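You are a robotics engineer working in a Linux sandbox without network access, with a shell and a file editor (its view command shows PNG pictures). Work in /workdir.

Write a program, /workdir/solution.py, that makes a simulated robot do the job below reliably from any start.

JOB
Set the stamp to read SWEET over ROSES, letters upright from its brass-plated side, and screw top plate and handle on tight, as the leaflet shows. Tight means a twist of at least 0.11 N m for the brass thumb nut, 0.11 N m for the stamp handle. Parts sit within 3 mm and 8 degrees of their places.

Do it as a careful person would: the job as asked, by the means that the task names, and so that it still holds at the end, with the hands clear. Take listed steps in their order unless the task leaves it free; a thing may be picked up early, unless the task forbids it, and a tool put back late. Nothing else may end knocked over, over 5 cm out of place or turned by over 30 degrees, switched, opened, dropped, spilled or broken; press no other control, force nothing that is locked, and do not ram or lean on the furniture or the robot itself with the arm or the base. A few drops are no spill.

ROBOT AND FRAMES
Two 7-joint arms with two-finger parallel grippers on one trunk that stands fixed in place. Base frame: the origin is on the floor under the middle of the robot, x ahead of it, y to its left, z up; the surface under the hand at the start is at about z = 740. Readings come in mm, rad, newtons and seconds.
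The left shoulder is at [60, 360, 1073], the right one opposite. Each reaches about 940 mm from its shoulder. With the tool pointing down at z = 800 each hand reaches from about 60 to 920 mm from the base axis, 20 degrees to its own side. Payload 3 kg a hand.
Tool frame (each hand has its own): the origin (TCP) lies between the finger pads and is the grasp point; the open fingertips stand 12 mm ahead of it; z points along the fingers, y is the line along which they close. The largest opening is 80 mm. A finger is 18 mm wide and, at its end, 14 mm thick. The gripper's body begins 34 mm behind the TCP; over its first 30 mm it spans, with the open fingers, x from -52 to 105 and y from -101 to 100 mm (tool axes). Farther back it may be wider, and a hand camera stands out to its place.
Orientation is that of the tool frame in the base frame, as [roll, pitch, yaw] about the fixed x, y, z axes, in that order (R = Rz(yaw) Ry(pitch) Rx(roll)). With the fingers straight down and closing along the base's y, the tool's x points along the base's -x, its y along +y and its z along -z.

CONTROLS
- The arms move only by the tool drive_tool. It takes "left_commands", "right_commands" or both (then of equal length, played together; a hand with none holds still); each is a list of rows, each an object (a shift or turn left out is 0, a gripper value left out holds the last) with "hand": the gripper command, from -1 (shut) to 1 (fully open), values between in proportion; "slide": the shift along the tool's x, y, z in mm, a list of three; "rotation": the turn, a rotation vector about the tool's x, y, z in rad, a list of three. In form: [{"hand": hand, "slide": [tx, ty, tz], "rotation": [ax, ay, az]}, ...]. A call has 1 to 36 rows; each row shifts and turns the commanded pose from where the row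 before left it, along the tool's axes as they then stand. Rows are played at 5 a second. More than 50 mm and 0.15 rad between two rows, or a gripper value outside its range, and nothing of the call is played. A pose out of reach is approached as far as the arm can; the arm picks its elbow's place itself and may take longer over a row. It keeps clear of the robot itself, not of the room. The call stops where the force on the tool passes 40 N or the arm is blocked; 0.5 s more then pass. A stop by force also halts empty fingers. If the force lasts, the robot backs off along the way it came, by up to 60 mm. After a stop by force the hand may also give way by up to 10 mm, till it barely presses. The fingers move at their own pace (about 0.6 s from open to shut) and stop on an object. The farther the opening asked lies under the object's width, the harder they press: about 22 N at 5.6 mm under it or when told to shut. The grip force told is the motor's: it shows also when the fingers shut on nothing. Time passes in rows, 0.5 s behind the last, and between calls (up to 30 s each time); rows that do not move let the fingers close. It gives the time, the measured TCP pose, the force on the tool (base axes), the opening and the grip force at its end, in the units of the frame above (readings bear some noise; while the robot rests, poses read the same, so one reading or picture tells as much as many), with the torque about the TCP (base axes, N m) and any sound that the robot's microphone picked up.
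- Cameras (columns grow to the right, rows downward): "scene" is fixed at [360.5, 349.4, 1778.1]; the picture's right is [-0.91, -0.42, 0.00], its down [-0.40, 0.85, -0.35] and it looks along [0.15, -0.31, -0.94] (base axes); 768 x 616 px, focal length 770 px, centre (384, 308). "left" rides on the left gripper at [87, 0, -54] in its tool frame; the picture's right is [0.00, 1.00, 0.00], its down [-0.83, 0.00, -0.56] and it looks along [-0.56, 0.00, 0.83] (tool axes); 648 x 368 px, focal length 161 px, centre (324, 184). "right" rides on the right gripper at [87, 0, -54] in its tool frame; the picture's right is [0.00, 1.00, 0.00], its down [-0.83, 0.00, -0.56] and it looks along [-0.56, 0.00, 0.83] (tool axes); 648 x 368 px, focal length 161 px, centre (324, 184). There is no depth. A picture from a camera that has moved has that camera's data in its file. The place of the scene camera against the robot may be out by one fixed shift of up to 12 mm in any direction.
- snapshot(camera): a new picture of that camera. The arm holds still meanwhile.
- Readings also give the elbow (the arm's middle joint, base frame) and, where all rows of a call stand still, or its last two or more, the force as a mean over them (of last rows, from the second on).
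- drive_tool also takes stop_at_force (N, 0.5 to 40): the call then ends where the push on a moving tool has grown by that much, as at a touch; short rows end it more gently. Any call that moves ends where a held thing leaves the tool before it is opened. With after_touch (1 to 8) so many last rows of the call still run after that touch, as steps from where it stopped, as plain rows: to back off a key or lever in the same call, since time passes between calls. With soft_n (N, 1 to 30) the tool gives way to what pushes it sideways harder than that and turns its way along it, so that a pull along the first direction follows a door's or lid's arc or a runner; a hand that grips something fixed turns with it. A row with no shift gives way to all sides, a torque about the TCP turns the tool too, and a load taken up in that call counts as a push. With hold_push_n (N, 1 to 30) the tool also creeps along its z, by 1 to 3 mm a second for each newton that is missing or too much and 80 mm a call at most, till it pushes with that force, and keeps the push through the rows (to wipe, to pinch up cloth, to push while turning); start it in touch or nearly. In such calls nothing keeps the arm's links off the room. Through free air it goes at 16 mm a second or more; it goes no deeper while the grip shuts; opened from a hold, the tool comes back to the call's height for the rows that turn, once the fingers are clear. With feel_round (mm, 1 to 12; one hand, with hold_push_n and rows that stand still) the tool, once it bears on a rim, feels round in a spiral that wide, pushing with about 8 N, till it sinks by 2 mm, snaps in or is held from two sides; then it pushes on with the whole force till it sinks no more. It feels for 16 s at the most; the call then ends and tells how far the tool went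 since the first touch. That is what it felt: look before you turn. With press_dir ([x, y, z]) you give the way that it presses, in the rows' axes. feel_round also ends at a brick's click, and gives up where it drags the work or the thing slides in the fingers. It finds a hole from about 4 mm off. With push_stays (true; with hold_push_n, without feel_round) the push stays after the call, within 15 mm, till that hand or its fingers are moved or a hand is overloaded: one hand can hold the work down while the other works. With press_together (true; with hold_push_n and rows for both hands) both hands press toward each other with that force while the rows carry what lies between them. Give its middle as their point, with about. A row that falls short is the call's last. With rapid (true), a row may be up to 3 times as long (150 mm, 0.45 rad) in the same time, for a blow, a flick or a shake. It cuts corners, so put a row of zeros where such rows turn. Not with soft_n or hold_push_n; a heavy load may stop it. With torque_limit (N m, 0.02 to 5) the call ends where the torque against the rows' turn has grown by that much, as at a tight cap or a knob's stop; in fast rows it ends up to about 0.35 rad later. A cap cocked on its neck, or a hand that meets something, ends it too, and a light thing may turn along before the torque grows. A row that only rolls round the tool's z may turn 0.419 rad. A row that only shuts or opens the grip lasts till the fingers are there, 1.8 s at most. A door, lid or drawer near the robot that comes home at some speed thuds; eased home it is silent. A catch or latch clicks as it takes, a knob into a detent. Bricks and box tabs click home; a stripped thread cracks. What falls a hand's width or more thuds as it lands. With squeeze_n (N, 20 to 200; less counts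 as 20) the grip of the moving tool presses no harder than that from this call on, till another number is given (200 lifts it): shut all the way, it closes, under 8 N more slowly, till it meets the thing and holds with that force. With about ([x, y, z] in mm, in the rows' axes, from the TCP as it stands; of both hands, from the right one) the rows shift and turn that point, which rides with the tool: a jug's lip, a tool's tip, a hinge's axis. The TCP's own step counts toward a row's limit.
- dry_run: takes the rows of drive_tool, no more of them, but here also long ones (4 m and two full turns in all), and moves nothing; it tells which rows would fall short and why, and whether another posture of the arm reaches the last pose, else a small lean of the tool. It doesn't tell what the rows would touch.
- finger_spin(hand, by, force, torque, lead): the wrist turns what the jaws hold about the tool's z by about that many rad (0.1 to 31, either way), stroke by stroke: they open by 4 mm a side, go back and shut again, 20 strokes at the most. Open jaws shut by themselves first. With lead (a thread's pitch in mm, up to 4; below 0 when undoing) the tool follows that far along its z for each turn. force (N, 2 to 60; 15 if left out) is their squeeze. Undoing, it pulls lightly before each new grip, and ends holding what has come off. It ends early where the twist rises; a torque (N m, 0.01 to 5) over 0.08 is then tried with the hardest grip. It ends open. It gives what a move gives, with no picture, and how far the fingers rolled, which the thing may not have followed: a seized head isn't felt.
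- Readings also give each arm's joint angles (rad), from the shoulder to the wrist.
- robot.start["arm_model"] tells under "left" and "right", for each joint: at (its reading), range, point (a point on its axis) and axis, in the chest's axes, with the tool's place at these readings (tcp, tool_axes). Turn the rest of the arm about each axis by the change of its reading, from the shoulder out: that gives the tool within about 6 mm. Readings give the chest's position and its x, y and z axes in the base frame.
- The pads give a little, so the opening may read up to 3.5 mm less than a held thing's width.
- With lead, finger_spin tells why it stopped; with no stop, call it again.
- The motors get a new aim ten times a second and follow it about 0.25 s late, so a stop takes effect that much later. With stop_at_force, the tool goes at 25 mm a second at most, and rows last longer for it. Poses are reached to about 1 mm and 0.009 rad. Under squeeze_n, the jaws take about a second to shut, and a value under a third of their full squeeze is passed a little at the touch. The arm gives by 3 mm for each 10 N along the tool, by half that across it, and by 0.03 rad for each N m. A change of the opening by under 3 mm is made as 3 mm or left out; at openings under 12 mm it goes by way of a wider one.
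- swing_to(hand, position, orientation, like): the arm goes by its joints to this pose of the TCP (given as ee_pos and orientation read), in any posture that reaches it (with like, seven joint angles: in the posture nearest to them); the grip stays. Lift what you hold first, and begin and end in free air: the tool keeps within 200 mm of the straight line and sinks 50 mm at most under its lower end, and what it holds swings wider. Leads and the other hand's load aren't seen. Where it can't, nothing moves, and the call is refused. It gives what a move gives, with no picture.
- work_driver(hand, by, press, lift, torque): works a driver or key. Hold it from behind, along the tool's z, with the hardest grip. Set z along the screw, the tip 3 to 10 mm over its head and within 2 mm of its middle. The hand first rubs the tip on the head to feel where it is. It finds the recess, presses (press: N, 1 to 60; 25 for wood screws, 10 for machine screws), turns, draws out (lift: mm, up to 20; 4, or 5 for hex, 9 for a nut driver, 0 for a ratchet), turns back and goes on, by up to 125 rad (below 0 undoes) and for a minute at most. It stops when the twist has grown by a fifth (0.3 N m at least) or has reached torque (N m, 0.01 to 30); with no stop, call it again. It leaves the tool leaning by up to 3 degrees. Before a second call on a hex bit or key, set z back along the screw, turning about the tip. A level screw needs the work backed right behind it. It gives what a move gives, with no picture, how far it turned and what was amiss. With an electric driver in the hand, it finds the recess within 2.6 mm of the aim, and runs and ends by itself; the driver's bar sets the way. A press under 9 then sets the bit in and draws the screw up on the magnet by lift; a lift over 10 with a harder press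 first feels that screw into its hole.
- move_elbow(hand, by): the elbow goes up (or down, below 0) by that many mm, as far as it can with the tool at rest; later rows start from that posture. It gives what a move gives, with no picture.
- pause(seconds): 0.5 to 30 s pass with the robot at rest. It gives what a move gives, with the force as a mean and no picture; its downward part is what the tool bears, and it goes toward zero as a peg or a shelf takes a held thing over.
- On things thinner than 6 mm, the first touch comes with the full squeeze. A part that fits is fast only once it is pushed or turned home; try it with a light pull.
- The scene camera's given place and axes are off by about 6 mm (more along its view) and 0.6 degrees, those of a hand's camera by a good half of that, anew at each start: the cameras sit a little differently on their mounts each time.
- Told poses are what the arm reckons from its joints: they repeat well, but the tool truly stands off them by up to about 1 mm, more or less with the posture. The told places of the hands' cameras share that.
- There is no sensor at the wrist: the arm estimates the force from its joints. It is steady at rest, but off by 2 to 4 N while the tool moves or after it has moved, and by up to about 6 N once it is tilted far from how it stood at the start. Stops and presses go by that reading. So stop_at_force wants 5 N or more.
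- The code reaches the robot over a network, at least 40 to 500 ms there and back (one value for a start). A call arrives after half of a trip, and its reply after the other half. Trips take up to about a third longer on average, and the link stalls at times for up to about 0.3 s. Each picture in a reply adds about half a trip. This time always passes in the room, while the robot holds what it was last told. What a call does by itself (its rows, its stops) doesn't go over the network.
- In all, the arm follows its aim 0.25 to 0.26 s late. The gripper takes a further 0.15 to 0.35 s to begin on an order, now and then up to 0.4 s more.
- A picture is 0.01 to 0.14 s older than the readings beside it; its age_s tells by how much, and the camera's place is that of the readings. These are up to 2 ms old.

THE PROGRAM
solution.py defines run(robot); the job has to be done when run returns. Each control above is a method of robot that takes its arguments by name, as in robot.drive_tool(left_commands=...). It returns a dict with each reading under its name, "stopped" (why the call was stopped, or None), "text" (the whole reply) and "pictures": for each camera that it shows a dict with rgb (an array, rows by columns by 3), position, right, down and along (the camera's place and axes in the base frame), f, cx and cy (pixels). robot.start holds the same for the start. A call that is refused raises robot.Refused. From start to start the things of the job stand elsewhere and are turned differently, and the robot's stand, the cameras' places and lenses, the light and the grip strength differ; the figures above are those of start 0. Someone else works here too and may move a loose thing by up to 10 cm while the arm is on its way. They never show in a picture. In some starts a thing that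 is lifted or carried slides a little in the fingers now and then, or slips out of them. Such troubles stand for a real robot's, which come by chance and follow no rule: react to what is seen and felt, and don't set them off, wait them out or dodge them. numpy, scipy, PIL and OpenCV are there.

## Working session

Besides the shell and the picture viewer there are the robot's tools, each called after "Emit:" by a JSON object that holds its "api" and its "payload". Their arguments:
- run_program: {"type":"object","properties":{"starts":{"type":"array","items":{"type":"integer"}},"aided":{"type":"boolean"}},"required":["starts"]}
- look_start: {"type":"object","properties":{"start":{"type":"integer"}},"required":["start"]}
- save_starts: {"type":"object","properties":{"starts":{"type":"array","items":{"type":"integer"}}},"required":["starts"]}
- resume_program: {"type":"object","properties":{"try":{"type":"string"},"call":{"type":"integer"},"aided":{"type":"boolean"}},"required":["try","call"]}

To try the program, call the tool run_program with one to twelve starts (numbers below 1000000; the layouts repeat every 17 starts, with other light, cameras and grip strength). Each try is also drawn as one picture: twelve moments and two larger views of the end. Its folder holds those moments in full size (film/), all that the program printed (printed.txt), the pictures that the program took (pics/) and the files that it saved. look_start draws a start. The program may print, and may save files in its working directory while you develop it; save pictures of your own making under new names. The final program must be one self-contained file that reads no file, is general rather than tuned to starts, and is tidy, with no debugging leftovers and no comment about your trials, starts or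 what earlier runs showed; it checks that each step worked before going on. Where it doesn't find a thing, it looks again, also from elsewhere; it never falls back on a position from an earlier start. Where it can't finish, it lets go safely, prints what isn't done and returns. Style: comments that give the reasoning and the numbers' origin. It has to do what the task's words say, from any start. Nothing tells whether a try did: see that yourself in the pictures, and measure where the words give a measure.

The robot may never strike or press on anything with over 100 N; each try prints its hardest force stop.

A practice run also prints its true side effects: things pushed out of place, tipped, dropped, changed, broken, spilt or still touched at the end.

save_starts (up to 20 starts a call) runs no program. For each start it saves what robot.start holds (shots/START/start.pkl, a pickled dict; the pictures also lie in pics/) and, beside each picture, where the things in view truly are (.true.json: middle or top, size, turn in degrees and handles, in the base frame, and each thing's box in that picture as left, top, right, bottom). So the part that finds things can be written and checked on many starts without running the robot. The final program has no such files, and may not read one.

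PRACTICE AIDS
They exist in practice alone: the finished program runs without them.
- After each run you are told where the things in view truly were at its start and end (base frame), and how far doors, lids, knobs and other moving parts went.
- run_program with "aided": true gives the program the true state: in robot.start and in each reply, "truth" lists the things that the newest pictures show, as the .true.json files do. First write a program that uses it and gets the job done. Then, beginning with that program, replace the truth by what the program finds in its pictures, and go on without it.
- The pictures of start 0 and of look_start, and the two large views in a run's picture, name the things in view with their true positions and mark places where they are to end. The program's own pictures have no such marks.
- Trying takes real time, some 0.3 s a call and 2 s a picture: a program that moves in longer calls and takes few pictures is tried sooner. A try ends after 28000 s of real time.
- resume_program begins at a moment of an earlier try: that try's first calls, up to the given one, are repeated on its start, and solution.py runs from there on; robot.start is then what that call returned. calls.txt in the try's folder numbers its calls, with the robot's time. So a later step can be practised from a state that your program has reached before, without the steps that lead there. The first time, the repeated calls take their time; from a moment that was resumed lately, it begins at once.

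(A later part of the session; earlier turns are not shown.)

```bash
cd /workdir; cat src/a_head.py src/b_geom.py src/c_view.py
```

```text
"""Set the title stamp to SWEET over ROSES and screw its plate and handle on.

Plan
  1. Find the project board and calibrate both hand cameras on its racks.
  2. Survey the table for the loose parts.
  3. Follow the leaflet: far row, near row, top plate, thumb nuts, handle.

Each part is looked at again right before it is gripped, measured in the fingers and
checked in its place. A part that lies on its side is first stood up, and one that
cannot go to its place in one grip is first set down nearer. After any mishap the part
is searched for anew and the step is repeated.

Units are mm, rad, N and N m. A pose is a 4 x 4 matrix.
"""
from dataclasses import dataclass
from functools import lru_cache
from itertools import product

import cv2
import numpy as np
from scipy import ndimage, optimize
from scipy.spatial.transform import Rotation

# --------------------------------------------------------------------------------------
# Dimensions, measured in calibrated hand-camera pictures. The kit's frame lies on the
# table under the holder's middle; x points away from the brass plate, y to the left.
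# --------------------------------------------------------------------------------------
TABLE_Z = 740.0                     # from the task; each arm makes it exact by a touch
BOARD_TOP, RACK_TOP, REST_TOP = 9.0, 16.0, 17.0
DECK_TOP = 27.0                     # the holder's face with the pockets
POST_TOP = 43.0                     # its two posts, level with the seated letters
STUD_TOP, STUD_Y, STUD_RADIUS = 56.0, 67.0, 2.5
POCKET, POCKET_PITCH, ROW_X = 16.0, 22.0, 17.0
RACK_HOLE = 16.5
RACK_HOLES = [(x, side * 187.0 + y) for side in (1, -1)
              for x, y in ((20, -52), (20, 0), (20, 52), (-40, -26), (-40, 26))]
REST_X = -125.0                     # middle of the two rests that carry the plate

HEAD, STEM, RUBBER = 19.0, 15.0, 13.0           # widths of a letter block's three steps
BLOCK_HEIGHT, HEAD_FOOT, STEM_FOOT = 32.0, 16.0, 3.0
PLATE_WIDTH, PLATE_LENGTH, PLATE_THICK, PLATE_STUD = 58.0, 152.0, 6.0, 8.0

WORDS = ("SWEET", "ROSES")          # far row, near row


class Mishap(Exception):
    """A step went wrong in a way that a fresh attempt may mend."""


# --------------------------------------------------------------------------------------
# Geometry
# --------------------------------------------------------------------------------------
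def rot(axis, angle):
    return Rotation.from_euler(axis, angle).as_matrix()


def make_pose(origin=(0, 0, 0), axes=np.eye(3)):
    pose = np.eye(4)
    pose[:3, :3], pose[:3, 3] = axes, origin
    return pose


def flat_pose(x, y, z, yaw):
    return make_pose((x, y, z), rot("z", yaw))


def small_pose(six):
    """The pose of a shift (first three numbers) and a rotation vector (last three)."""
    return make_pose(six[:3], Rotation.from_rotvec(six[3:]).as_matrix())


def carry(pose, points):
    return np.asarray(points, float) @ pose[:3, :3].T + pose[:3, 3]


def yaw_of(pose):
    return float(np.arctan2(pose[1, 0], pose[0, 0]))


def wrap(angle):
    return (angle + np.pi) % (2 * np.pi) - np.pi


def unit(v):
    return v / np.maximum(np.linalg.norm(v, axis=-1, keepdims=True), 1e-9)


def bell(x, width):
    """A bell curve with long tails, for errors that are now and then much larger."""
    return (1 + (x / width) ** 2 / 5) ** -3


inv = np.linalg.inv
UP = np.array([0.0, 0.0, 1.0])


@dataclass
class Box:
    """A cuboid, by its least and greatest corner in the frame of a pose."""
    low: tuple
    high: tuple
    pose: np.ndarray = None

    def __post_init__(self):
        self.low, self.high = np.array(self.low, float), np.array(self.high, float)
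        self.pose = np.eye(4) if self.pose is None else self.pose

    def moved(self, pose):
        return Box(self.low, self.high, pose @ self.pose)

    def corners(self):
        return carry(self.pose, list(product(*zip(self.low, self.high))))

    def distance(self, points):
        """Distance of each point from the surface, below zero inside."""
        local = carry(inv(self.pose), points)
        out = np.maximum(self.low - local, local - self.high)
        return np.linalg.norm(np.maximum(out, 0), axis=-1) + np.minimum(out.max(-1), 0)

    def crossing(self, starts, ends, grow=0.0):
        """The share of each line's length at which it enters; infinite if it misses."""
        back = inv(self.pose)
        start = carry(back, starts)
        way = carry(back, ends) - start
        way[np.abs(way) < 1e-9] = 1e-9
        a, b = (self.low - grow - start) / way, (self.high + grow - start) / way
        enter, leave = np.minimum(a, b).max(-1), np.maximum(a, b).min(-1)
        return np.where((enter < leave) & (leave > 0), enter, np.inf)

    def top(self, points):
        """The height of its upper side at these places; minus infinity beside it."""
        ground = np.asarray(points) * (1, 1, 0)
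        return 2000 * (1 - self.crossing(ground + 2000 * UP, ground))

    def surface(self, spacing):
        """Points all over its faces."""
        ticks = [np.linspace(a, b, int(np.ceil((b - a) / spacing)) + 1)
                 for a, b in zip(self.low, self.high)]
        grid = np.stack(np.meshgrid(*ticks), -1).reshape(-1, 3)
        return carry(self.pose, grid[((grid == self.low) | (grid == self.high)).any(1)])


def slab(x, y, size_x, size_y, bottom, top):
    return Box((x - size_x / 2, y - size_y / 2, bottom), (x + size_x / 2, y + size_y / 2, top))


BOARD = slab(-55, 0, 260, 600, 0, BOARD_TOP)
RACKS = [slab(-10, side * 187, 100, 144, 0, RACK_TOP) for side in (1, -1)]
RESTS = [slab(REST_X, side * 33, 36, 10, 0, REST_TOP) for side in (1, -1)]
CRADLE = slab(0, 0, 86, 166, 0, RACK_TOP)       # the corner stops round the holder
DECK = slab(0, 0, 72, 152, BOARD_TOP, DECK_TOP)
POSTS = [slab(0, side * STUD_Y, 32, 16, DECK_TOP, POST_TOP) for side in (1, -1)]
STUDS = [slab(0, side * STUD_Y, 5, 5, POST_TOP, STUD_TOP) for side in (1, -1)]
FIXTURES = RACKS + RESTS + [CRADLE, DECK] + POSTS + STUDS
# Where a loose part may rest: the table round the board, the board, the racks, and the
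# holder, on which a block can be deep in a pocket, in its mouth, or on top of others.
SHELVES = ([slab(-300, 0, 230, 1040, -1, 0), slab(165, 0, 180, 1040, -1, 0)]
           + [slab(-55, side * 410, 260, 220, -1, 0) for side in (1, -1)] + [BOARD] + RACKS + [DECK]
           + [slab(0, 0, 50, 110, 0, top) for top in (DECK_TOP - 16, DECK_TOP - 3, POST_TOP)])
POCKETS = [(x, (2 - k) * POCKET_PITCH) for x in (ROW_X, -ROW_X) for k in range(5)]
BLOCK = [slab(0, 0, HEAD, HEAD, HEAD_FOOT, BLOCK_HEIGHT),
         slab(0, 0, STEM, STEM, STEM_FOOT, HEAD_FOOT),
         slab(0, 0, RUBBER, RUBBER, 0, STEM_FOOT)]


def hand_boxes(opening):
    """The gripper in its tool frame: the task's figures, refined from pictures of it."""
    boxes = [Box((-21, -102, -70), (21, 102, -34)),             # body
             Box((-32, -102, -125), (32, 102, -70)),
             Box((-52, -18, -90), (-28, 18, -40)),              # the box on its back
             Box((-18, -15, -24), (18, 15, 0), make_pose((83, 0, -52), rot("y", -0.6))),
             Box((20, -8, -104), (90, 8, -72)),                 # camera, above, and its stalk
             Box((-60, -60, -280), (60, 60, -125))]             # wrist
    for side in (1, -1):
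        for inner, outer, half, low, high in ((0, 14, 9, -8, 12), (3, 21, 10, -21, -8),
                                              (6, 28, 11, -34, -21)):
            a, b = sorted((side * (opening / 2 + inner), side * (opening / 2 + outer)))
            boxes.append(Box((-half, a, low), (half, b, high)))
    return boxes


CAMERA = np.array([87.0, 0.0, -54.0])       # in the tool's frame
DOWN = np.diag([-1.0, 1.0, -1.0])


def tool_pose(position, yaw=0.0, lean=0.0):
    """Fingers down, closing along a level line. At yaw 0 the camera is on the robot's
    side. A lean above 0 turns the tool about the closing line and lifts the camera."""
    return make_pose(position, rot("z", yaw) @ DOWN @ rot("y", lean))


def tool_angles(tool):
    """Yaw and lean of a tool pose."""
    yaw = np.arctan2(-tool[0, 1], tool[1, 1])
    along = DOWN @ rot("z", -yaw) @ tool[:3, 2]
    return float(yaw), float(np.arctan2(along[0], along[2]))


def shifted(pose, shift):
    return make_pose(pose[:3, 3] + shift, pose[:3, :3])


def at_height(pose, z):
    return shifted(pose, UP * (z - pose[2, 3]))


# --------------------------------------------------------------------------------------
# Pictures and model fitting
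# --------------------------------------------------------------------------------------
class View:
    """A hand camera's picture, with the tool's pose and opening when it was taken."""

    def __init__(self, picture, tool, opening, mount):
        self.rgb = picture["rgb"]
        u, _, vt = np.linalg.svd(np.array([picture[k] for k in ("right", "down", "along")]).T)
        self.told = make_pose(picture["position"], u @ vt)
        self.focal = picture["f"]
        self.centre = np.array([picture["cx"], picture["cy"]]) - 0.5    # of pixel indices
        self.tool, self.opening = tool, opening
        self.lifted = 0.0       # how much higher than told the hand has turned out to be
        self.set_mount(mount)
        self.free = self.outside([box.moved(tool) for box in hand_boxes(opening)], 3)

    def set_mount(self, mount):
        """Correct the told camera pose by how the camera really sits on its mount."""
        self.camera = self.told @ small_pose(mount)
        self.eye = self.camera[:3, 3]

    def correct(self, change):
        """Correct the pose from which the picture was taken."""
        self.camera, self.tool = change @ self.camera, change @ self.tool
        self.eye, self.lifted = self.camera[:3, 3], self.lifted + change[2, 3]

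    def depth(self, points):
        return (np.asarray(points) - self.eye) @ self.camera[:3, 2]

    def project(self, points):
        local = (np.asarray(points) - self.eye) @ self.camera[:3, :3]
        return local[..., :2] / np.maximum(local[..., 2:], 1e-3) * self.focal + self.centre

    def on_level(self, pixels, z):
        """Where the pixels' lines of sight meet the level plane at height z."""
        flat = (np.asarray(pixels, float) - self.centre) / self.focal
        way = np.concatenate([flat, np.ones_like(flat[..., :1])], -1) @ self.camera[:3, :3].T
        return self.eye + way * (z - self.eye[2]) / way[..., 2:]

    def outside(self, boxes, margin):
        """A mask of the pixels that lie at least margin pixels off all these boxes."""
        covered = np.zeros(self.rgb.shape[:2], np.uint8)
        for box in boxes:
            points = box.corners()
            if self.depth(points).min() < 15:           # cut off what is behind the lens
                points = box.surface(12)
                points = points[self.depth(points) >= 15]
            if len(points):
                hull = cv2.convexHull(np.round(self.project(points)).astype(np.int32))
                cv2.fillConvexPoly(covered, hull, 1)
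        return 1 - cv2.dilate(covered, np.ones((2 * margin + 1,) * 2, np.uint8))

    def sees(self, points, mask=None):
        """Whether each point falls in the picture and clear of the hand itself."""
        pixels = self.project(points)
        inside = ((pixels > 2) & (pixels < np.array(self.rgb.shape[1::-1]) - 3)).all(-1)
        mask = self.free if mask is None else mask
        return inside & (sample(mask, pixels, cv2.INTER_NEAREST) > 0)


def sample(image, pixels, method=cv2.INTER_LINEAR):
    """The image's values at an array of pixel places of any shape."""
    flat = np.clip(pixels.reshape(-1, 2), -9999, 9999).astype(np.float32)
    count, width = len(flat), 1024                      # remap wants a bounded 2-D map
    grid = np.zeros(((count // width + 1) * width, 2), np.float32)
    grid[:count] = flat
    values = cv2.remap(image, grid.reshape(-1, width, 2), None, method,
                       borderMode=cv2.BORDER_REPLICATE)
    return values.reshape((-1,) + image.shape[2:])[:count].reshape(pixels.shape[:-1] + image.shape[2:])


def level_grid(centre, half_x, half_y, step):
    """Points on the level plane through centre; rows run along x, columns along y."""
    xs, ys = (np.arange(-int(half / step), int(half / step) + 1) * step for half in (half_x, half_y))
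    return np.stack(np.meshgrid(xs, ys, [0.0], indexing="ij"), -1)[:, :, 0] + centre


def rim(x, y, z, size_x, size_y, bright_inside, spacing=3.0):
    """Edge samples round a level rectangle, as rows of point, tangent, way to the dark."""
    rows = []
    for axis, side in product((0, 1), (1, -1)):
        out, along = np.eye(3)[axis] * side, np.eye(3)[1 - axis]
        reach, length = (size_x, size_y)[axis] / 2, (size_y, size_x)[axis] - 3.0
        for t in np.linspace(-length / 2, length / 2, int(length / spacing) + 1):
            rows.append([(x, y, z) + out * reach + along * t, along, out if bright_inside else -out])
    return np.array(rows)


def edge_frames(view, pose, edges):
    """Pixels of posed edge samples, and unit normals in the picture toward the dark side."""
    points = carry(pose, edges[:, 0])
    pixels = view.project(points)
    along, dark = (view.project(points + 0.1 * edges[:, k] @ pose[:3, :3].T) - pixels for k in (1, 2))
    normal = unit(along)[:, ::-1] * (1, -1)
    return pixels, normal * np.where((normal * dark).sum(1) < 0, -1, 1)[:, None]


def edge_slopes(image, pixels, normals, reach):
    """How steeply the image falls along each normal, in quarter pixels out to +-reach."""
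    steps = np.arange(-reach - 1, reach + 1.1, 0.25)
    lines = pixels[:, None] + normals[:, None] * steps[:, None]
    beside = normals[:, None, ::-1] * (0.7, -0.7)
    profile = sum(sample(image, lines + k * beside) for k in (-1, 0, 1)) / 3
    slope = -4 * ndimage.gaussian_filter1d(profile, 2.0, axis=1, order=1)
    return steps[4:-4], slope[:, 4:-4]


def find_edges(image, pixels, normals, reach, least):
    """The steepest fall near each pixel: its place, and whether there is a clear one."""
    steps, slope = edge_slopes(image, pixels, normals, reach)
    if slope.ndim == 3:                                 # colours: a change either way counts
        slope = np.linalg.norm(slope, axis=2)
    best = (slope * (1 - 0.3 * (steps / reach) ** 2)).argmax(1)
    inner, rows = np.clip(best, 1, len(steps) - 2), np.arange(len(pixels))
    before, peak, after = (slope[rows, inner + k] for k in (-1, 0, 1))
    between = np.clip(0.5 * (before - after) / np.minimum(before - 2 * peak + after, -1e-6), -2, 2)
    return pixels + normals * (steps[inner] + between / 4)[:, None], (best == inner) & (peak > least)


def fit_edges(place, spread, sights, reaches=(4, 2.5, 1.5)):
    """Fit parameters so that a model's edges fall on those in the pictures.

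    place(x) gives the model's pose for the parameters x, which start at zero and have
    the prior deviations spread. sights(pose) lists, for each picture, the view, the
    image to search, the least slope that counts and the edge samples that it shows.
    Returns the parameters and the share of the samples that agree with them.
    """
    spread = np.array(spread, float)
    x, share = np.zeros(len(spread)), 0.0
    for reach in reaches:
        found, total = [], 0
        for view, image, least, edges in sights(place(x)):
            if len(edges):
                pixels, normals = edge_frames(view, place(x), edges)
                spots, clear = find_edges(image, pixels, normals, reach, least)
                found.append((view, edges[clear, 0], spots[clear], normals[clear]))
                total += len(edges)
        if sum(len(points) for _, points, _, _ in found) < 8:
            return x, 0.0

        def misfit(x):
            pose = place(x)
            return np.concatenate([((view.project(carry(pose, points)) - spots) * normals).sum(1)
                                   for view, points, spots, normals in found])

        for _ in range(4):
            error = misfit(x)
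            slopes = np.array([(misfit(x + step) - error) / step.sum()
                               for step in np.diag(spread * 1e-3)]).T
            # Cauchy weights. Neighbouring samples err together, so each counts as one of 1 px.
            weighted = slopes.T / (1 + (error / (0.25 * reach)) ** 2)
            x = x - np.linalg.solve(weighted @ slopes + np.diag(spread ** -2.0),
                                    weighted @ error + x / spread ** 2)
        share = float((np.abs(misfit(x)) < 0.8).sum() / total)
    return x, share


RACK_EDGES = np.vstack([rim(-10, side * 187, RACK_TOP, 100, 144, True, 5) for side in (1, -1)]
                       + [rim(x, y, RACK_TOP, RACK_HOLE, RACK_HOLE, False) for x, y in RACK_HOLES])


def red_of(view):
    return view.rgb[..., 0].astype(np.float32)


def rack_sights(views, kit):
    """The racks' edges, pale on the dark board, where the pictures show them large enough."""
    points = carry(kit, RACK_EDGES[:, 0])
    for view in views:
        shown = view.sees(points) & (np.linalg.norm(points - view.eye, axis=1) < 480)
        yield view, red_of(view), 5.0, RACK_EDGES[shown]


def find_kit(views):
    """The kit's frame, by its two pale racks on the dark board; None if it isn't seen."""
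    step = 5.0
    grid = level_grid((620, 0, TABLE_Z + RACK_TOP), 620, 760, step)
    total, weights = np.zeros((2,) + grid.shape[:2], np.float32)
    for view in views:
        colour = sample(view.rgb, view.project(grid)).astype(np.float32)
        weight = view.sees(grid) / np.linalg.norm(grid - view.eye, axis=-1) ** 4
        total += weight * np.clip(colour[..., 0] - colour[..., 2], 0, 110)
        weights += weight
    warmth = total / np.maximum(weights, 1e-20)
    patch, matches = level_grid((0, 0, 5), 350, 350, step), []
    for yaw in np.radians(np.arange(-180, 180, 3)):
        local = patch @ rot("z", yaw)
        board = BOARD.distance(local) < 0
        racks = np.any([rack.distance(local) < 0 for rack in RACKS], 0)
        pattern = np.where(board, racks + 0.5 * (DECK.distance(local + 10 * UP) < 0), 0)
        pattern = np.where(board, pattern - pattern[board].mean(), 0).astype(np.float32)
        sums = [cv2.filter2D(image, -1, kernel.astype(np.float32), borderType=cv2.BORDER_CONSTANT)
                for image, kernel in ((warmth, pattern), (warmth, board), (warmth ** 2, board))]
        variance = np.maximum(sums[2] - sums[1] ** 2 / board.sum(), 25.0 * board.sum())
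        score = sums[0] / np.sqrt(variance * (pattern ** 2).sum())
        x, y, _ = grid[np.unravel_index(score.argmax(), score.shape)]
        matches.append((score.max(), yaw, flat_pose(x, y, TABLE_Z, yaw)))
    # The outline is nearly the same after half a turn; the racks' holes decide.
    _, best_yaw, _ = max(matches, key=lambda m: m[0])
    fits = []
    for turn in (0, np.pi):
        guess = max((m for m in matches if abs(wrap(m[1] - best_yaw - turn)) < 0.2), key=lambda m: m[0])[2]
        x, share = fit_edges(lambda x: guess @ flat_pose(*x), (15, 15, 4, 0.05),
                             lambda kit: rack_sights(views, kit), (6, 5, 4, 3, 2))
        fits.append((share, guess @ flat_pose(*x)))
    share, kit = max(fits, key=lambda fit: fit[0])
    return kit if share > 0.3 else None


def calibrate(views, kit):
    """Fit one camera's mount and the kit's frame to views of the racks from many sides."""
    def place(x):
        for view in views:
            view.set_mount(x[3:])
        return kit @ flat_pose(x[0], x[1], 0, x[2])

    # The mount's deviations are the task's, about 3 mm and 0.3 degrees, with some to spare.
    x, share = fit_edges(place, (8, 8, 0.03, 4, 4, 6, 0.007, 0.007, 0.007),
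                         lambda pose: rack_sights(views, pose), (8, 6, 4, 3, 2, 1.5))
    return x[3:], place(x), share
```

```bash
cd /workdir; sed -n 1,290p src/d_parts.py
```

```text
# --------------------------------------------------------------------------------------
# The loose parts. A part's frame lies at the middle of its foot, with z along its axis;
# a block's x is the reading direction, the plate's x its width.
# --------------------------------------------------------------------------------------
WOOD, BRASS, RED, DULL = range(4)       # a nut's foot is dull: it mirrors the ground


def lathe(*profile):
    """Points on a convex turned body, from (height, radius) pairs."""
    angles = np.linspace(0, 2 * np.pi, 20, endpoint=False)
    return np.array([(r * np.cos(a), r * np.sin(a), z) for z, r in profile for a in angles])


@dataclass
class Kind:
    name: str
    pieces: list            # convex pieces, each as (points, colour)
    boxes: list             # for keeping clear of it
    height: float
    width: float            # where the fingers take it
    waist: float            # the height of that place
    grip_depth: float       # how far the fingertips reach down from its top when it stands
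    rests: list             # how it can lie on a level surface: (tilt, height of its middle)


LETTER = Kind("block", [(box.corners(), colour) for box, colour in zip(BLOCK, (WOOD, WOOD, RED))],
              BLOCK, BLOCK_HEIGHT, HEAD, 23.0, 7.5, [(0, 16), (np.pi / 2, 9.5), (np.pi, 16)])
NUT = Kind("thumb nut", [(lathe((4, 8.7), (10.5, 8.7), (14, 3)), BRASS), (lathe((0, 8.7), (4, 8.7)), DULL)],
           [slab(0, 0, 17, 17, 0, 14)], 14.0, 18.0, 6.0, 11.8, [(0, 7), (np.pi / 2, 9), (np.pi, 7)])
HANDLE = Kind("handle", [(lathe((0, 9), (3, 9), (9, 6)), RED),
                         (lathe((9, 6), (14, 7), (24, 14), (35, 14), (42, 5)), RED)],
              [slab(0, 0, 17, 17, 0, 18), slab(0, 0, 26, 26, 18, 42)], 42.0, 28.0, 29.5, 21.0,
              [(0, 21), (np.pi / 2, 14), (1.38, 13)])
PLATE = Kind("top plate", [(lathe((PLATE_THICK, STUD_RADIUS), (14, STUD_RADIUS)), BRASS)],
             [slab(0, 0, PLATE_WIDTH, PLATE_LENGTH, 0, PLATE_THICK), slab(0, 0, 5, 5, 0, 14)],
             14.0, PLATE_WIDTH, 3.0, 17.0, [(0, 7)])


@dataclass
class Part:
    kind: Kind
    pose: np.ndarray
    score: float = 0.0
    letter: str = None

    @property
    def middle(self):
        return carry(self.pose, UP * self.kind.height / 2)

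    @property
    def tilt(self):
        return np.arccos(np.clip(self.pose[2, 2], -1, 1))

    def boxes(self):
        return [box.moved(self.pose) for box in self.kind.boxes]


def resting(kind, middle, yaw, tilt):
    """A part's pose, its axis tipped toward the yaw's direction."""
    return make_pose(middle, rot("z", yaw) @ rot("y", tilt)) @ make_pose(-UP * kind.height / 2)


def lowest_point(kind, pose):
    points = kind.boxes[0].corners() if kind is PLATE else np.vstack([points for points, _ in kind.pieces])
    return carry(pose, points)[:, 2].min()


def level_shifts(reach, step):
    return level_grid((0, 0, 0), reach, reach, step).reshape(-1, 3)


def nearest_views(views, point, count):
    """The views that show a level patch round a point largest."""
    around = point + np.array([(x, y, 0) for x, y in product((-9, 9), repeat=2)])
    showing = [view for view in views if view.sees(around).all()]
    return sorted(showing, key=lambda view: -(view.eye - point)[2] / np.linalg.norm(view.eye - point) ** 3)[:count]


# ---- Outlines, by colour ---------------------------------------------------------------
def hues(view):
    logs = np.log(cv2.GaussianBlur(view.rgb.astype(np.float32), (0, 0), 0.6) + 8)
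    return logs[..., 0] - logs[..., 1], logs[..., 1] - logs[..., 2]


def weigh_colours(view, kit, fitted, leaflet):
    """Give a view the evidence for wood, brass and red at each pixel, from -1 to 1.

    Ratios of the colours hardly change in the hand's shadow. "Warmth" is the mix of them
    in which the green mat and the grey board are alike; every part lies 0.2 or more above
    them. Before the pale fittings only the brass's and the red's own hues tell; before
    the red-brown holder, the blocks' wood is 0.1 to 0.25 more yellow than red.
    """
    redness, yellowness = hues(view)
    warmth = 0.62 * redness + 0.78 * yellowness
    ground = cv2.resize(warmth, None, fx=0.125, fy=0.125, interpolation=cv2.INTER_AREA)
    ground = cv2.morphologyEx(ground, cv2.MORPH_OPEN, np.ones((9, 9), np.uint8))
    warmth = warmth - cv2.resize(cv2.blur(ground, (3, 3)), warmth.shape[::-1])
    warmth += 0.25 * ((view.rgb[..., 0] > 248) & (warmth > 0.05))       # overexposure pales the wood
    halfway = np.clip(0.45 * cv2.dilate(warmth, np.ones((5, 5), np.uint8)), 0.14, 0.33)   # up a blurred edge
    warm, red, deep_red, brass = (np.clip(x / 0.1, -1, 1) for x in
                                  (warmth - halfway, redness - 0.52, redness - 0.72, yellowness - 0.8))
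    before_ground = [np.minimum(warm, np.minimum(-red, 0.6 - 0.4 * brass)),
                     np.minimum(warm, np.minimum(-deep_red, 0.55 + 0.45 * brass)),
                     np.minimum(warm, 0.3 + 0.7 * red)]
    before_fixtures = [np.minimum(0, -deep_red), np.minimum(brass, -red), deep_red]
    holder = view.outside([box.moved(kit) for box in [DECK] + POSTS], 0) == 0
    holder = ndimage.binary_erosion(holder, iterations=2) & (view.free * view.outside(fitted, 2) > 0)
    if holder.any():
        paler = (yellowness - redness)[holder]
        before_fixtures[WOOD][holder] = np.clip((paler - np.percentile(paler, 40) - 0.11) / 0.06, -1, 1)
    plain = view.outside([box.moved(kit) for box in FIXTURES] + fitted, 2)[..., None] > 0
    view.evidence = np.where(plain, np.dstack(before_ground), np.dstack(before_fixtures))
    view.evidence[..., BRASS] = ndimage.grey_closing(view.evidence[..., BRASS], 7)     # its gleam
    view.evidence *= (view.free * view.outside(leaflet, 2))[..., None]     # it pictures the parts


def draw(view, kind, pose, fine=4):
    """How much of each pixel each colour covers, in a window; and the window's corner."""
    pieces = [(carry(pose, points), colour) for points, colour in kind.pieces]
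    pieces.sort(key=lambda piece: -np.linalg.norm(piece[0].mean(0) - view.eye))
    outlines = [np.clip(view.project(points), -100, 750) for points, _ in pieces]
    corner = np.floor(np.vstack(outlines).min(0)).astype(int) - 1
    size = np.ceil(np.vstack(outlines).max(0)).astype(int) - corner + 2
    canvas = np.zeros((size[1] * fine, size[0] * fine, 3), np.uint8)
    for outline, (_, colour) in zip(outlines, pieces):
        hull = cv2.convexHull(np.round(((outline - corner + 0.5) * fine - 0.5) * 16).astype(np.int32))
        cv2.fillConvexPoly(canvas, hull, (255 * np.eye(4)[colour, :3]).tolist(), shift=4)
    weights = np.float32([1, 1, 3 if kind is LETTER else 1])        # the rubber tells the ends apart
    return cv2.resize(canvas, size, interpolation=cv2.INTER_AREA) * weights / 255, corner


def window(image, corner, size):
    """A cut-out of the image, with zeros beyond its border."""
    return cv2.warpAffine(image, np.c_[np.eye(2), -corner], size, flags=cv2.INTER_NEAREST)


def match_outline(views, kind, poses, shifts):
    """The pose and shift at which a part's outline covers the most evidence.

    Returns the part, whose score is the mean evidence in its outline, and the sum of it.
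    """
    best, colours = (None, -np.inf), {colour for _, colour in kind.pieces} - {DULL}
    for pose in poses:
        middle, total, area = carry(pose, UP * kind.height / 2), 0.0, 0.0
        for view in views:
            cover, corner = draw(view, kind, pose)
            moves = view.project(middle + shifts) - view.project(middle)
            reach = int(min(np.abs(moves).max(), 80)) + 3
            patch = window(view.evidence, corner - reach, np.array(cover.shape[1::-1]) + 2 * reach)
            sums = sum(cv2.matchTemplate(patch[..., c], cover[..., c], cv2.TM_CCORR) for c in colours)
            total += sample(sums, moves + reach, cv2.INTER_CUBIC)
            area += cover.sum()
        if total.max() > best[1]:
            best = (Part(kind, shifted(pose, shifts[total.argmax()]), total.max() / area), total.max())
    return best


def refine_outline(views, part, reach=4.0):
    """The same part with its place, and its turn about the upright, fitted more finely."""
    round_about = part.kind is not LETTER and part.tilt < 0.1
    for turns in ((-0.24, -0.12, 0, 0.12, 0.24), (-0.08, -0.04, 0, 0.04, 0.08)):
        pivot = make_pose(part.middle)
        poses = [pivot @ flat_pose(0, 0, 0, turn) @ inv(pivot) @ part.pose
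                 for turn in ((0,) if round_about else turns)]
        part, total = match_outline(views, part.kind, poses, level_shifts(reach, reach / 8))
        reach = 1.5
    return part, total


def explain(views, part):
    """Take a found part's pixels out of the evidence, so that they count for no other."""
    for view in views:
        if view.depth(part.middle) > 40:
            cover, corner = draw(view, part.kind, part.pose, 1)
            mask = window(cover.max(2), -corner, view.rgb.shape[1::-1])
            view.evidence[cv2.dilate(mask, np.ones((5, 5), np.uint8)) > 0] = 0


# ---- Letters ---------------------------------------------------------------------------
# The ink on the blocks' top faces, in cells of 1 mm: x from -7 to 7, y from 6 down to -4.
GLYPHS = """
     .....     |....        ...|   ........    |   +++++++++.  |  .......      |     .....     |
    .+. .+.    |.+#+    .   .#.|   .##+...+.   |  .+..+#+..+.  |  .+#+..++.    |   .++...++.   |
    ++   ..    | .#+   .#.  .+ |    ##.   ..   |   .  .#+  ..  |   +#+   ##    |   +#.   .#+   |
    +#.        |  ##.  +#+  +. |    ##.        |      +#+      |   +#+   ##.   |  .##     +#.  |
    .##+.      |  +#. .###  +  |    ##. .+     |      +#+      |   +#+  .#+    |  .#+     +#+  |
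     .####.    |  .#+ +.+#. +  |    ##++++     |      +#+      |   +#+..+#.    |  +#+     +#+  |
       .+#+    |   ##.+ .#++.  |    ##.  .     |      +#+      |   +#+.+#+     |  .#+     +#+  |
    .    +#    |   +##+  ###   |    ##.        |      +#+      |   +#+ .#+     |  .##     +#.  |
    +    ++    |   .##   +#+   |    ##.    +   |      +#+      |   +#+  .#+    |   +#.   .#+   |
    ++...+.    |    #+   .#.   |   .##+...++   |     .+##.     |   +#+   +#.   |    ++. .++.   |
    ......     |    ..    +.   |   .........   |     .....     |  .....   ...  |     .....     |
"""
FACE_STEP, FACE_HALF = 0.5, 9.0
LEGIBLE = 0.68          # real faces correlate by 0.72 or more, other things by 0.65 at most


def face_pattern(index):
    """A top face's brightness on the grid of level_grid."""
    ink = np.array([[" .+#".index(c) / 3 for c in row.split("|")[index]]
                    for row in GLYPHS.strip("\n").split("\n")])
    x, y, _ = np.moveaxis(level_grid((0, 0, 0), FACE_HALF, FACE_HALF, FACE_STEP), -1, 0)
    face = 1 - 0.9 * ndimage.map_coordinates(ink, [6 - y, x + 7], order=1, mode="grid-constant")
    face[(np.abs(x) < 6.8) & (np.abs(y + 7.1) < 0.7)] = 0.25        # the red underline
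    return ndimage.gaussian_filter(face, 1.0).astype(np.float32)


FACES = {letter: face_pattern(index) for index, letter in enumerate("SWETRO")}


def evenly_lit(patch, step):
    """Divide by the brightness between the strokes: the hand's shadow often lies on a face."""
    size = 2 * round(2 / step) + 1      # no stroke is 4 mm wide
    paper = cv2.morphologyEx(cv2.GaussianBlur(patch, (0, 0), 0.5 / step), cv2.MORPH_CLOSE, np.ones((size, size), np.uint8))
    return patch / np.maximum(paper, 8)


def inked(view):
    """Brightness without the red channel, in which the underline doesn't show."""
    return view.rgb[..., 1:].mean(2, np.float32)


def match_face(views, poses, reach, letters=tuple(FACES)):
    """The block whose top face correlates best with the pictures, shifted by up to reach."""
    grid = level_grid((0, 0, BLOCK_HEIGHT), FACE_HALF + reach, FACE_HALF + reach, FACE_STEP)
    images = [inked(view) for view in views]
    best = None
    for pose in poses:
        patches = [evenly_lit(sample(image, view.project(carry(pose, grid))), FACE_STEP)
                   for view, image in zip(views, images)]
        for letter in letters:
            score = np.mean([cv2.matchTemplate(patch, FACES[letter], cv2.TM_CCOEFF_NORMED)
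                             for patch in patches], 0)
            if best is None or score.max() > best[0]:
                best = (score.max(), score, pose, letter)
    _, score, pose, letter = best
    fine = cv2.resize(score, None, fx=5, fy=5, interpolation=cv2.INTER_CUBIC)
    peak = np.array(np.unravel_index(fine.argmax(), fine.shape)) - (len(fine) - 1) / 2
    return Part(LETTER, pose @ flat_pose(*(peak * FACE_STEP / 5), 0, 0), float(fine.max()), letter)


def turned(pose, turns):
    return [pose @ flat_pose(0, 0, 0, turn) for turn in turns]


def read_block(views, pose, reach, turns):
    """An upright block near a pose, with its letter."""
    part = match_face(views, turned(pose, turns), reach)
    return match_face(views, turned(part.pose, np.linspace(-0.12, 0.12, 9)), 1.5)


# ---- Which way up a nut is ---------------------------------------------------------------
def turn_by_hollow(views, nut, rests):
    """A nut's outline is much the same in any position, but its threaded hollow shows as
    a dark spot in a brighter ring. Gives the nut in the one of these rests that fits such
    a spot; if there is none, as it was."""
    ring = lathe((0, 5.8))
    images = [np.log(view.rgb[..., :2].mean(2, np.float32) + 4) for view in views]
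    shifts, level = level_shifts(4, 0.8), lowest_point(NUT, nut.pose)
    best = (0.6, nut)       # a dome's mirrorings reach 0.45
    for tilt, height in rests:
        for yaw in np.radians(np.arange(0, 360, 15)) if np.sin(tilt) > 0.1 else [0.0]:
            pose, total, weights = resting(NUT, (*nut.middle[:2], level + height), yaw, tilt), 0 * shifts[:, 0], 0.3
            for view, image in zip(views, images):
                way = pose[:3, 3] - view.eye
                weight = max(0.0, unit(way) @ pose[:3, 2] - 0.25) * 170 ** 2 / (way @ way)
                around = sample(image, view.project(shifts[:, None] + carry(pose, ring)))
                total += weight * (np.percentile(around, 20, axis=1) - sample(image, view.project(shifts + pose[:3, 3])))
                weights += weight
            if total.max() / weights > best[0]:
                best = (total.max() / weights, Part(NUT, shifted(pose, shifts[total.argmax()]), nut.score))
    return best[1]


# ---- Searching -------------------------------------------------------------------------
def shelf_grid(shelf, height, step):
    """Points at a height over a box's top, and a little beyond its edges."""
    middle, half = (shelf.low + shelf.high) / 2, (shelf.high - shelf.low) / 2 + 16
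    return carry(shelf.pose, level_grid((*middle[:2], shelf.high[2] + height), *half[:2], step))


def support_levels(shelves, point):
    """The heights of the surfaces that a part near this point may rest on."""
    tops = [shelf.top(point + level_shifts(12, 12)).max() for shelf in shelves]
    return np.unique(np.round([top for top in tops if top > 0], 1))


def mosaic(views, grid, values):
```

```bash
cd /workdir; sed -n 291,560p src/d_parts.py
```

```text
    """What the pictures show at a grid's points, by values(view, pixels), the nearer ones
    counting for more. It fades to zero where there are only distant ones."""
    total, weights = np.zeros((2,) + grid.shape[:-1], np.float32)
    for view in views:
        weight = view.sees(grid) * (200 / np.linalg.norm(grid - view.eye, axis=-1)) ** 3
        total += weight * values(view, view.project(grid))
        weights += weight
    return total / (weights + 0.15)


def peaks(scores, points, least, apart):
    """The best points, one after the other. The caller may lower scores meanwhile."""
    while scores.max() > least:
        index = np.unravel_index(scores.argmax(), scores.shape)
        scores[np.linalg.norm((points - points[index])[..., :2], axis=-1) < apart] = -1
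        yield points[index]


def face_likeness(views, grid):
    """How well each point of a 1 mm grid correlates with any top face, turned any way."""
    ink = mosaic(views, grid, lambda view, pixels: evenly_lit(sample(inked(view), pixels), 1.0) - 1)
    disc = (np.linalg.norm(level_grid((0, 0, 0), FACE_HALF, FACE_HALF, 1.0), axis=-1) < 9.3).astype(np.float32)
    best = np.zeros_like(ink)
    for face, degrees in product(FACES.values(), range(0, 360, 15)):
        pattern = ndimage.rotate(face, degrees, reshape=False, order=1, mode="nearest")[::2, ::2]
        pattern = (pattern - pattern[disc > 0].mean()) * disc
        best = np.maximum(best, cv2.filter2D(ink, -1, pattern / np.linalg.norm(pattern)))
    spread = cv2.filter2D(ink ** 2, -1, disc) - cv2.filter2D(ink, -1, disc) ** 2 / disc.sum()
    return best / np.sqrt(np.maximum(spread, 0) + 0.3)      # grain alone is to count for little


def find_upright_blocks(views, shelves):
    """The blocks whose faces can be read, whatever their colour and their ground."""
    grids = [shelf_grid(shelf, BLOCK_HEIGHT, 1.0) for shelf in shelves]
    scores = np.concatenate([face_likeness(views, grid).ravel() for grid in grids])
    blocks = []
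    for spot in peaks(scores, np.vstack([grid.reshape(-1, 3) for grid in grids]), LEGIBLE, 12):
        near = nearest_views(views, spot, 3)
        readings = [read_block(near, flat_pose(*spot[:2], level, 0), 4, np.radians(np.arange(0, 360, 15)))
                    for level in support_levels(shelves, spot) if len(near) > 1]
        block = max(readings, key=lambda block: block.score, default=None)
        if block and block.score > LEGIBLE:
            blocks.append(block)
    return blocks


def identify(views, shelves, spot):
    """The part whose outline best explains the pictures near a spot, or None."""
    near = nearest_views(views, spot, 5)
    if len(near) < 2:
        return None
    shifts, options = level_shifts(14, 1.4), []
    for kind in (LETTER, NUT, HANDLE):
        colour = kind.pieces[0][1]
        if np.mean([sample(view.evidence[..., colour], view.project(spot + shifts)) > 0.5 for view in near]) < 0.02:
            continue
        for (tilt, height), level in product(kind.rests[:1 if kind is NUT else None], support_levels(shelves, spot)):
            span = 2 * np.pi if np.sin(tilt) > 0.1 else np.pi / 2 if kind is LETTER else 0.1
            poses = [resting(kind, (*spot[:2], level + height), yaw, tilt) for yaw in np.arange(0, span, 0.4)]
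            options.append(match_outline(near[:3], kind, poses, shifts))
    options = [refine_outline(near, part) for part, _ in sorted(options, key=lambda option: -option[1])[:3]]
    part, _ = max(options, key=lambda option: option[1], default=(None, 0))
    if part is None or part.score < 0.33:
        return None
    return turn_by_hollow(nearest_views(views, spot, 8), part, NUT.rests[1:]) if part.kind is NUT else part


def find_parts(views, shelves):
    """All blocks, nuts and handles that rest on these boxes."""
    parts = find_upright_blocks(views, shelves)
    for part in parts:
        explain(views, part)
    grids = [shelf_grid(shelf, 8, 3.0) for shelf in shelves]
    promise = np.concatenate([ndimage.gaussian_filter(promise_at(views, grid), 1.5).ravel() for grid in grids])
    points = np.vstack([grid.reshape(-1, 3) for grid in grids])
    for spot in peaks(promise, points, 0.05, 15):
        part = identify(views, shelves, spot)
        if part:
            parts.append(part)
            explain(views, part)
            promise[np.min([box.distance(points) for box in part.boxes()], 0) < 10] = -1
    return parts


def promise_at(views, grid):
    """How far the pictures agree that something of a part's colours is at each point."""
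    return mosaic(views, grid, lambda view, pixels: sample(view.evidence.max(2), pixels))


# ---- The clear plate -------------------------------------------------------------------
PLATE_EDGES = rim(0, 0, PLATE_THICK, PLATE_WIDTH, PLATE_LENGTH, True)


def colour_logs(view):
    return np.log(cv2.GaussianBlur(view.rgb.astype(np.float32), (0, 0), 0.8) + 8)


def plate_sights(views, pose):
    """Its edges are faint, and paler or darker by the light: any change of colour counts."""
    for view in views:
        yield view, colour_logs(view), 0.012, PLATE_EDGES[view.sees(carry(pose, PLATE_EDGES[:, 0]))]


def laid_down(kit, pose):
    """The plate's pose at this place and turn, come to rest on whatever fixtures are there."""
    flat = flat_pose(*pose[:2, 3], kit[2, 3], yaw_of(pose))
    under = level_grid((0, 0, 1), PLATE_WIDTH / 2, PLATE_LENGTH / 2, 1.9).reshape(-1, 3)
    floor = np.max([box.top(carry(inv(kit) @ flat, under)) for box in [BOARD, CRADLE] + RACKS + RESTS], 0).clip(0)
    # Its middle sinks as low as it can while no point is under the floor.
    slope_x, slope_y, z = optimize.linprog((0, 0, 1), -under, -floor, bounds=(None, None)).x
    return flat @ small_pose([0, 0, z, np.arctan(slope_y), -np.arctan(slope_x), 0])


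def fit_plate(views, kit, pose):
    """The plate lying near a pose; its score is the share of its edges that show."""
    for reaches in ((5, 4, 3), (3, 2, 1.5)):
        pose = laid_down(kit, pose)
        x, share = fit_edges(lambda x: pose @ flat_pose(x[0], x[1], 0, x[2]), (3, 3, 0.06),
                             lambda p: plate_sights(views, p), reaches)
        pose = pose @ flat_pose(x[0], x[1], 0, x[2])
    return Part(PLATE, laid_down(kit, pose), share)


def outline_contrast(views, images, pose):
    """The mean colour step across the plate's sides, each taken as a whole."""
    steps = [0.0]
    for (view, image), out in product(zip(views, images), np.unique(PLATE_EDGES[:, 2], axis=0)):
        side = PLATE_EDGES[(PLATE_EDGES[:, 2] == out).all(1), 0]
        side = side[view.sees(carry(pose, side))]
        if len(side) > 8:
            inner, outer = (sample(image, view.project(carry(pose, side + k * out))) for k in (-3, 3))
            steps.append(min(np.linalg.norm(np.median(inner - outer, 0)), 0.1))
    return np.mean(steps)


def find_plate(views, kit, centre, half_x, half_y):
    """The plate in an area of the kit's frame, by its stud amid its outline; or None."""
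    local = np.array([level_grid((*centre[:2], z), half_x, half_y, 2.0) for z in (10, 15, 19, 23, 27)])
    grids = carry(kit, local)
    promise = np.where(CRADLE.distance(local * (1, 1, 0)) > 15, promise_at(views, grids), -1)
    found = []
    for _ in range(6):
        spot = grids[np.unravel_index(promise.argmax(), promise.shape)]
        promise[np.linalg.norm((grids - spot)[..., :2], axis=-1) < 12] = -1
        near = nearest_views(views, spot, 5)
        if len(near) >= 2:
            heights = [flat_pose(*(spot + UP * (z - 10)), 0) for z in range(-6, 7, 2)]
            stud = match_outline(near, PLATE, heights, level_shifts(4, 0.5))[0]
            images = [colour_logs(view) for view in near]
            guess = max(turned(stud.pose, np.radians(np.arange(0, 180, 3))),
                        key=lambda pose: outline_contrast(near, images, pose))
            plate = fit_plate(near, kit, guess)
            if np.linalg.norm(plate.middle - stud.middle) < 5 and plate.score > 0.45:
                found.append(plate)
    return max(found, key=lambda plate: plate.score, default=None)


# ---- A close look ----------------------------------------------------------------------
CRADLE_EDGES = rim(0, 0, RACK_TOP, *(2 * CRADLE.high[:2]), True, 2.5)
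KIT_EDGES = np.vstack([RACK_EDGES, CRADLE_EDGES[(np.abs(CRADLE_EDGES[:, 0, :2]) > (24, 64)).all(1)]]
                      + [rim(REST_X, side * 33, REST_TOP, 36, 10, True) for side in (1, -1)])


def unhidden(view, pose, edges, screens):
    points = carry(pose, edges[:, 0])
    short = points + 4 * unit(view.eye - points)        # so that no box hides its own edges
    hidden = np.any([box.crossing(view.eye, short, 1.0) < 1 for box in screens], 0)
    return edges[view.sees(points) & ~hidden]


def sight_kit(view, kit, screens):
    """The kit's frame from its pale fittings in one picture, or None if they don't show.

    The camera looks aslant, so a millimetre of error in its told height would shift all
    that it sees by as much. That height is put right here.
    """
    edges = unhidden(view, kit, KIT_EDGES, screens)
    edges = edges[np.linalg.norm(carry(kit, edges[:, 0]) - view.eye, axis=1) < 270]

    def fit(spread, reaches):
        return fit_edges(lambda x: kit @ flat_pose(*x), spread, lambda _: [(view, red_of(view), 4.0, edges)], reaches)

    x, share = fit((2, 2, 1.0, 0.01), (3, 2, 1.5))
    far, far_share = fit((6, 6, 1.0, 0.03), (8, 5, 3, 2, 1.5))      # the board slides easily
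    if far_share > share + 0.1:
        x, share = far, far_share
    if share < 0.35:
        return None
    trust = 4.0 if share * len(edges) > 80 else 0.6     # few edges hardly tell height from place
    view.correct(make_pose(UP * np.clip(-x[2], -trust, trust)))
    return kit @ flat_pose(x[0], x[1], 0, x[3])


def sight_holder(view, kit, filled, screens):
    """The holder's frame from its pockets and letters: it has 1 mm of play on the board."""
    edges = np.vstack([rim(x, y, POST_TOP, HEAD, HEAD, True, 4) if k < filled
                       else rim(x, y, DECK_TOP, POCKET, POCKET, False) for k, (x, y) in enumerate(POCKETS)])
    x, _ = fit_edges(lambda x: kit @ flat_pose(x[0], x[1], 0, x[2]), (0.7, 0.7, 0.005),
                     lambda pose: [(view, red_of(view), 2.0, unhidden(view, pose, edges, screens))], (2.5, 1.5))
    return kit @ flat_pose(x[0], x[1], 0, x[2])


def steepness(eye, part):
    """The sine of the angle at which a camera looks down on a part's top."""
    return unit(eye - part.middle - UP * part.kind.height / 2)[2]


def recognise(view, kit, part):
    """The part as one close picture shows it, or None if it is no longer near its place."""
    if part.kind is PLATE:
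        plate = fit_plate([view], kit, part.pose)
        return plate if plate.score > 0.6 else None
    if part.kind is LETTER:
        foot = flat_pose(*part.middle[:2], lowest_point(LETTER, part.pose), 0)
        block = read_block([view], foot, 8, np.radians(np.arange(0, 360, 15)))
        if block.score > LEGIBLE:
            return block
        if part.tilt < 0.1 and steepness(view.eye, part) > 0.6:     # its face would have shown
            return None
    found, _ = refine_outline([view], part, 8)
    found.letter = part.letter
    if part.kind is NUT and np.sin(part.tilt) < 0.1:
        found = turn_by_hollow([view], Part(NUT, resting(NUT, found.middle, 0, 0), found.score), NUT.rests[2:])
    return found if found.score > 0.4 else None


# ---- The surroundings ------------------------------------------------------------------
LEAFLET_WIDTH, LEAFLET_HEIGHT, LEAFLET_LEAN = 420.0, 310.0, 0.46        # on its card stand


def find_surroundings(views, kit):
    """The leaflet, as a list of boxes, and points on whatever else lies on the mat.

    A place on the table is taken if it looks green in none of the pictures.
    """
    step = 4.0
    local = level_grid((0, 0, 0), 420, 640, step)
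    grid, board = carry(kit, local), carry(kit, level_grid((-55, 0, BOARD_TOP), 120, 290, 10))
    seen, green = np.zeros((2,) + grid.shape[:2])
    for view in views:
        redness = hues(view)[0]
        grey = np.percentile(sample(redness, view.project(board[view.sees(board)])), 30)
        shown = view.sees(grid) & (np.linalg.norm(grid - view.eye, axis=-1) < 450)
        seen += shown
        green += shown & (sample(redness, view.project(grid)) < grey - 0.14)
    known = (seen > 1) & (BOARD.distance(local + UP) > 6)
    taken = known & (green <= 0.2 * seen)
    patch, matches = level_grid((0, 0, 0), 260, 260, step), []
    foot = Box((0, -LEAFLET_WIDTH / 2, -99), (100, LEAFLET_WIDTH / 2, 99))
    for yaw in np.radians(np.arange(-30, 30.1, 1.0)):
        turned_patch = patch @ rot("z", yaw)
        gap = foot.distance(turned_patch)
        pattern = np.where(np.abs(gap) < 14, -np.sign(gap), 0) * (turned_patch[..., 0] < 80)
        score = cv2.filter2D(known * (2.0 * taken - 1), -1, pattern / np.abs(pattern).sum())
        score[local[..., 0] < BOARD.high[0]] = 0
        x, y, _ = local[np.unravel_index(score.argmax(), score.shape)]
        matches.append((score.max(), kit @ flat_pose(x, y, 0, yaw)))
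    score, pose = max(matches, key=lambda match: match[0])
    half = LEAFLET_WIDTH / 2
    leaflet = [Box((-4, -half, 0), (150, half, LEAFLET_HEIGHT), pose @ make_pose(axes=rot("y", LEAFLET_LEAN))),
               Box((0, -half, 0), (220, half, 2), pose)] if score > 0.5 else []
    if leaflet:
        taken &= Box((-8, -half - 8, -1), (400, half + 8, 1), pose).distance(grid) > 0
    # What is left and wider than any part, such as a cloth, is taken for a heap.
    taken = ndimage.binary_dilation(ndimage.distance_transform_edt(taken) * step > 24, iterations=10, mask=taken)
    heights = np.minimum(10 + 1.0 * step * ndimage.distance_transform_edt(taken), 55)
    return leaflet, (grid + heights[..., None] * UP)[taken]
```

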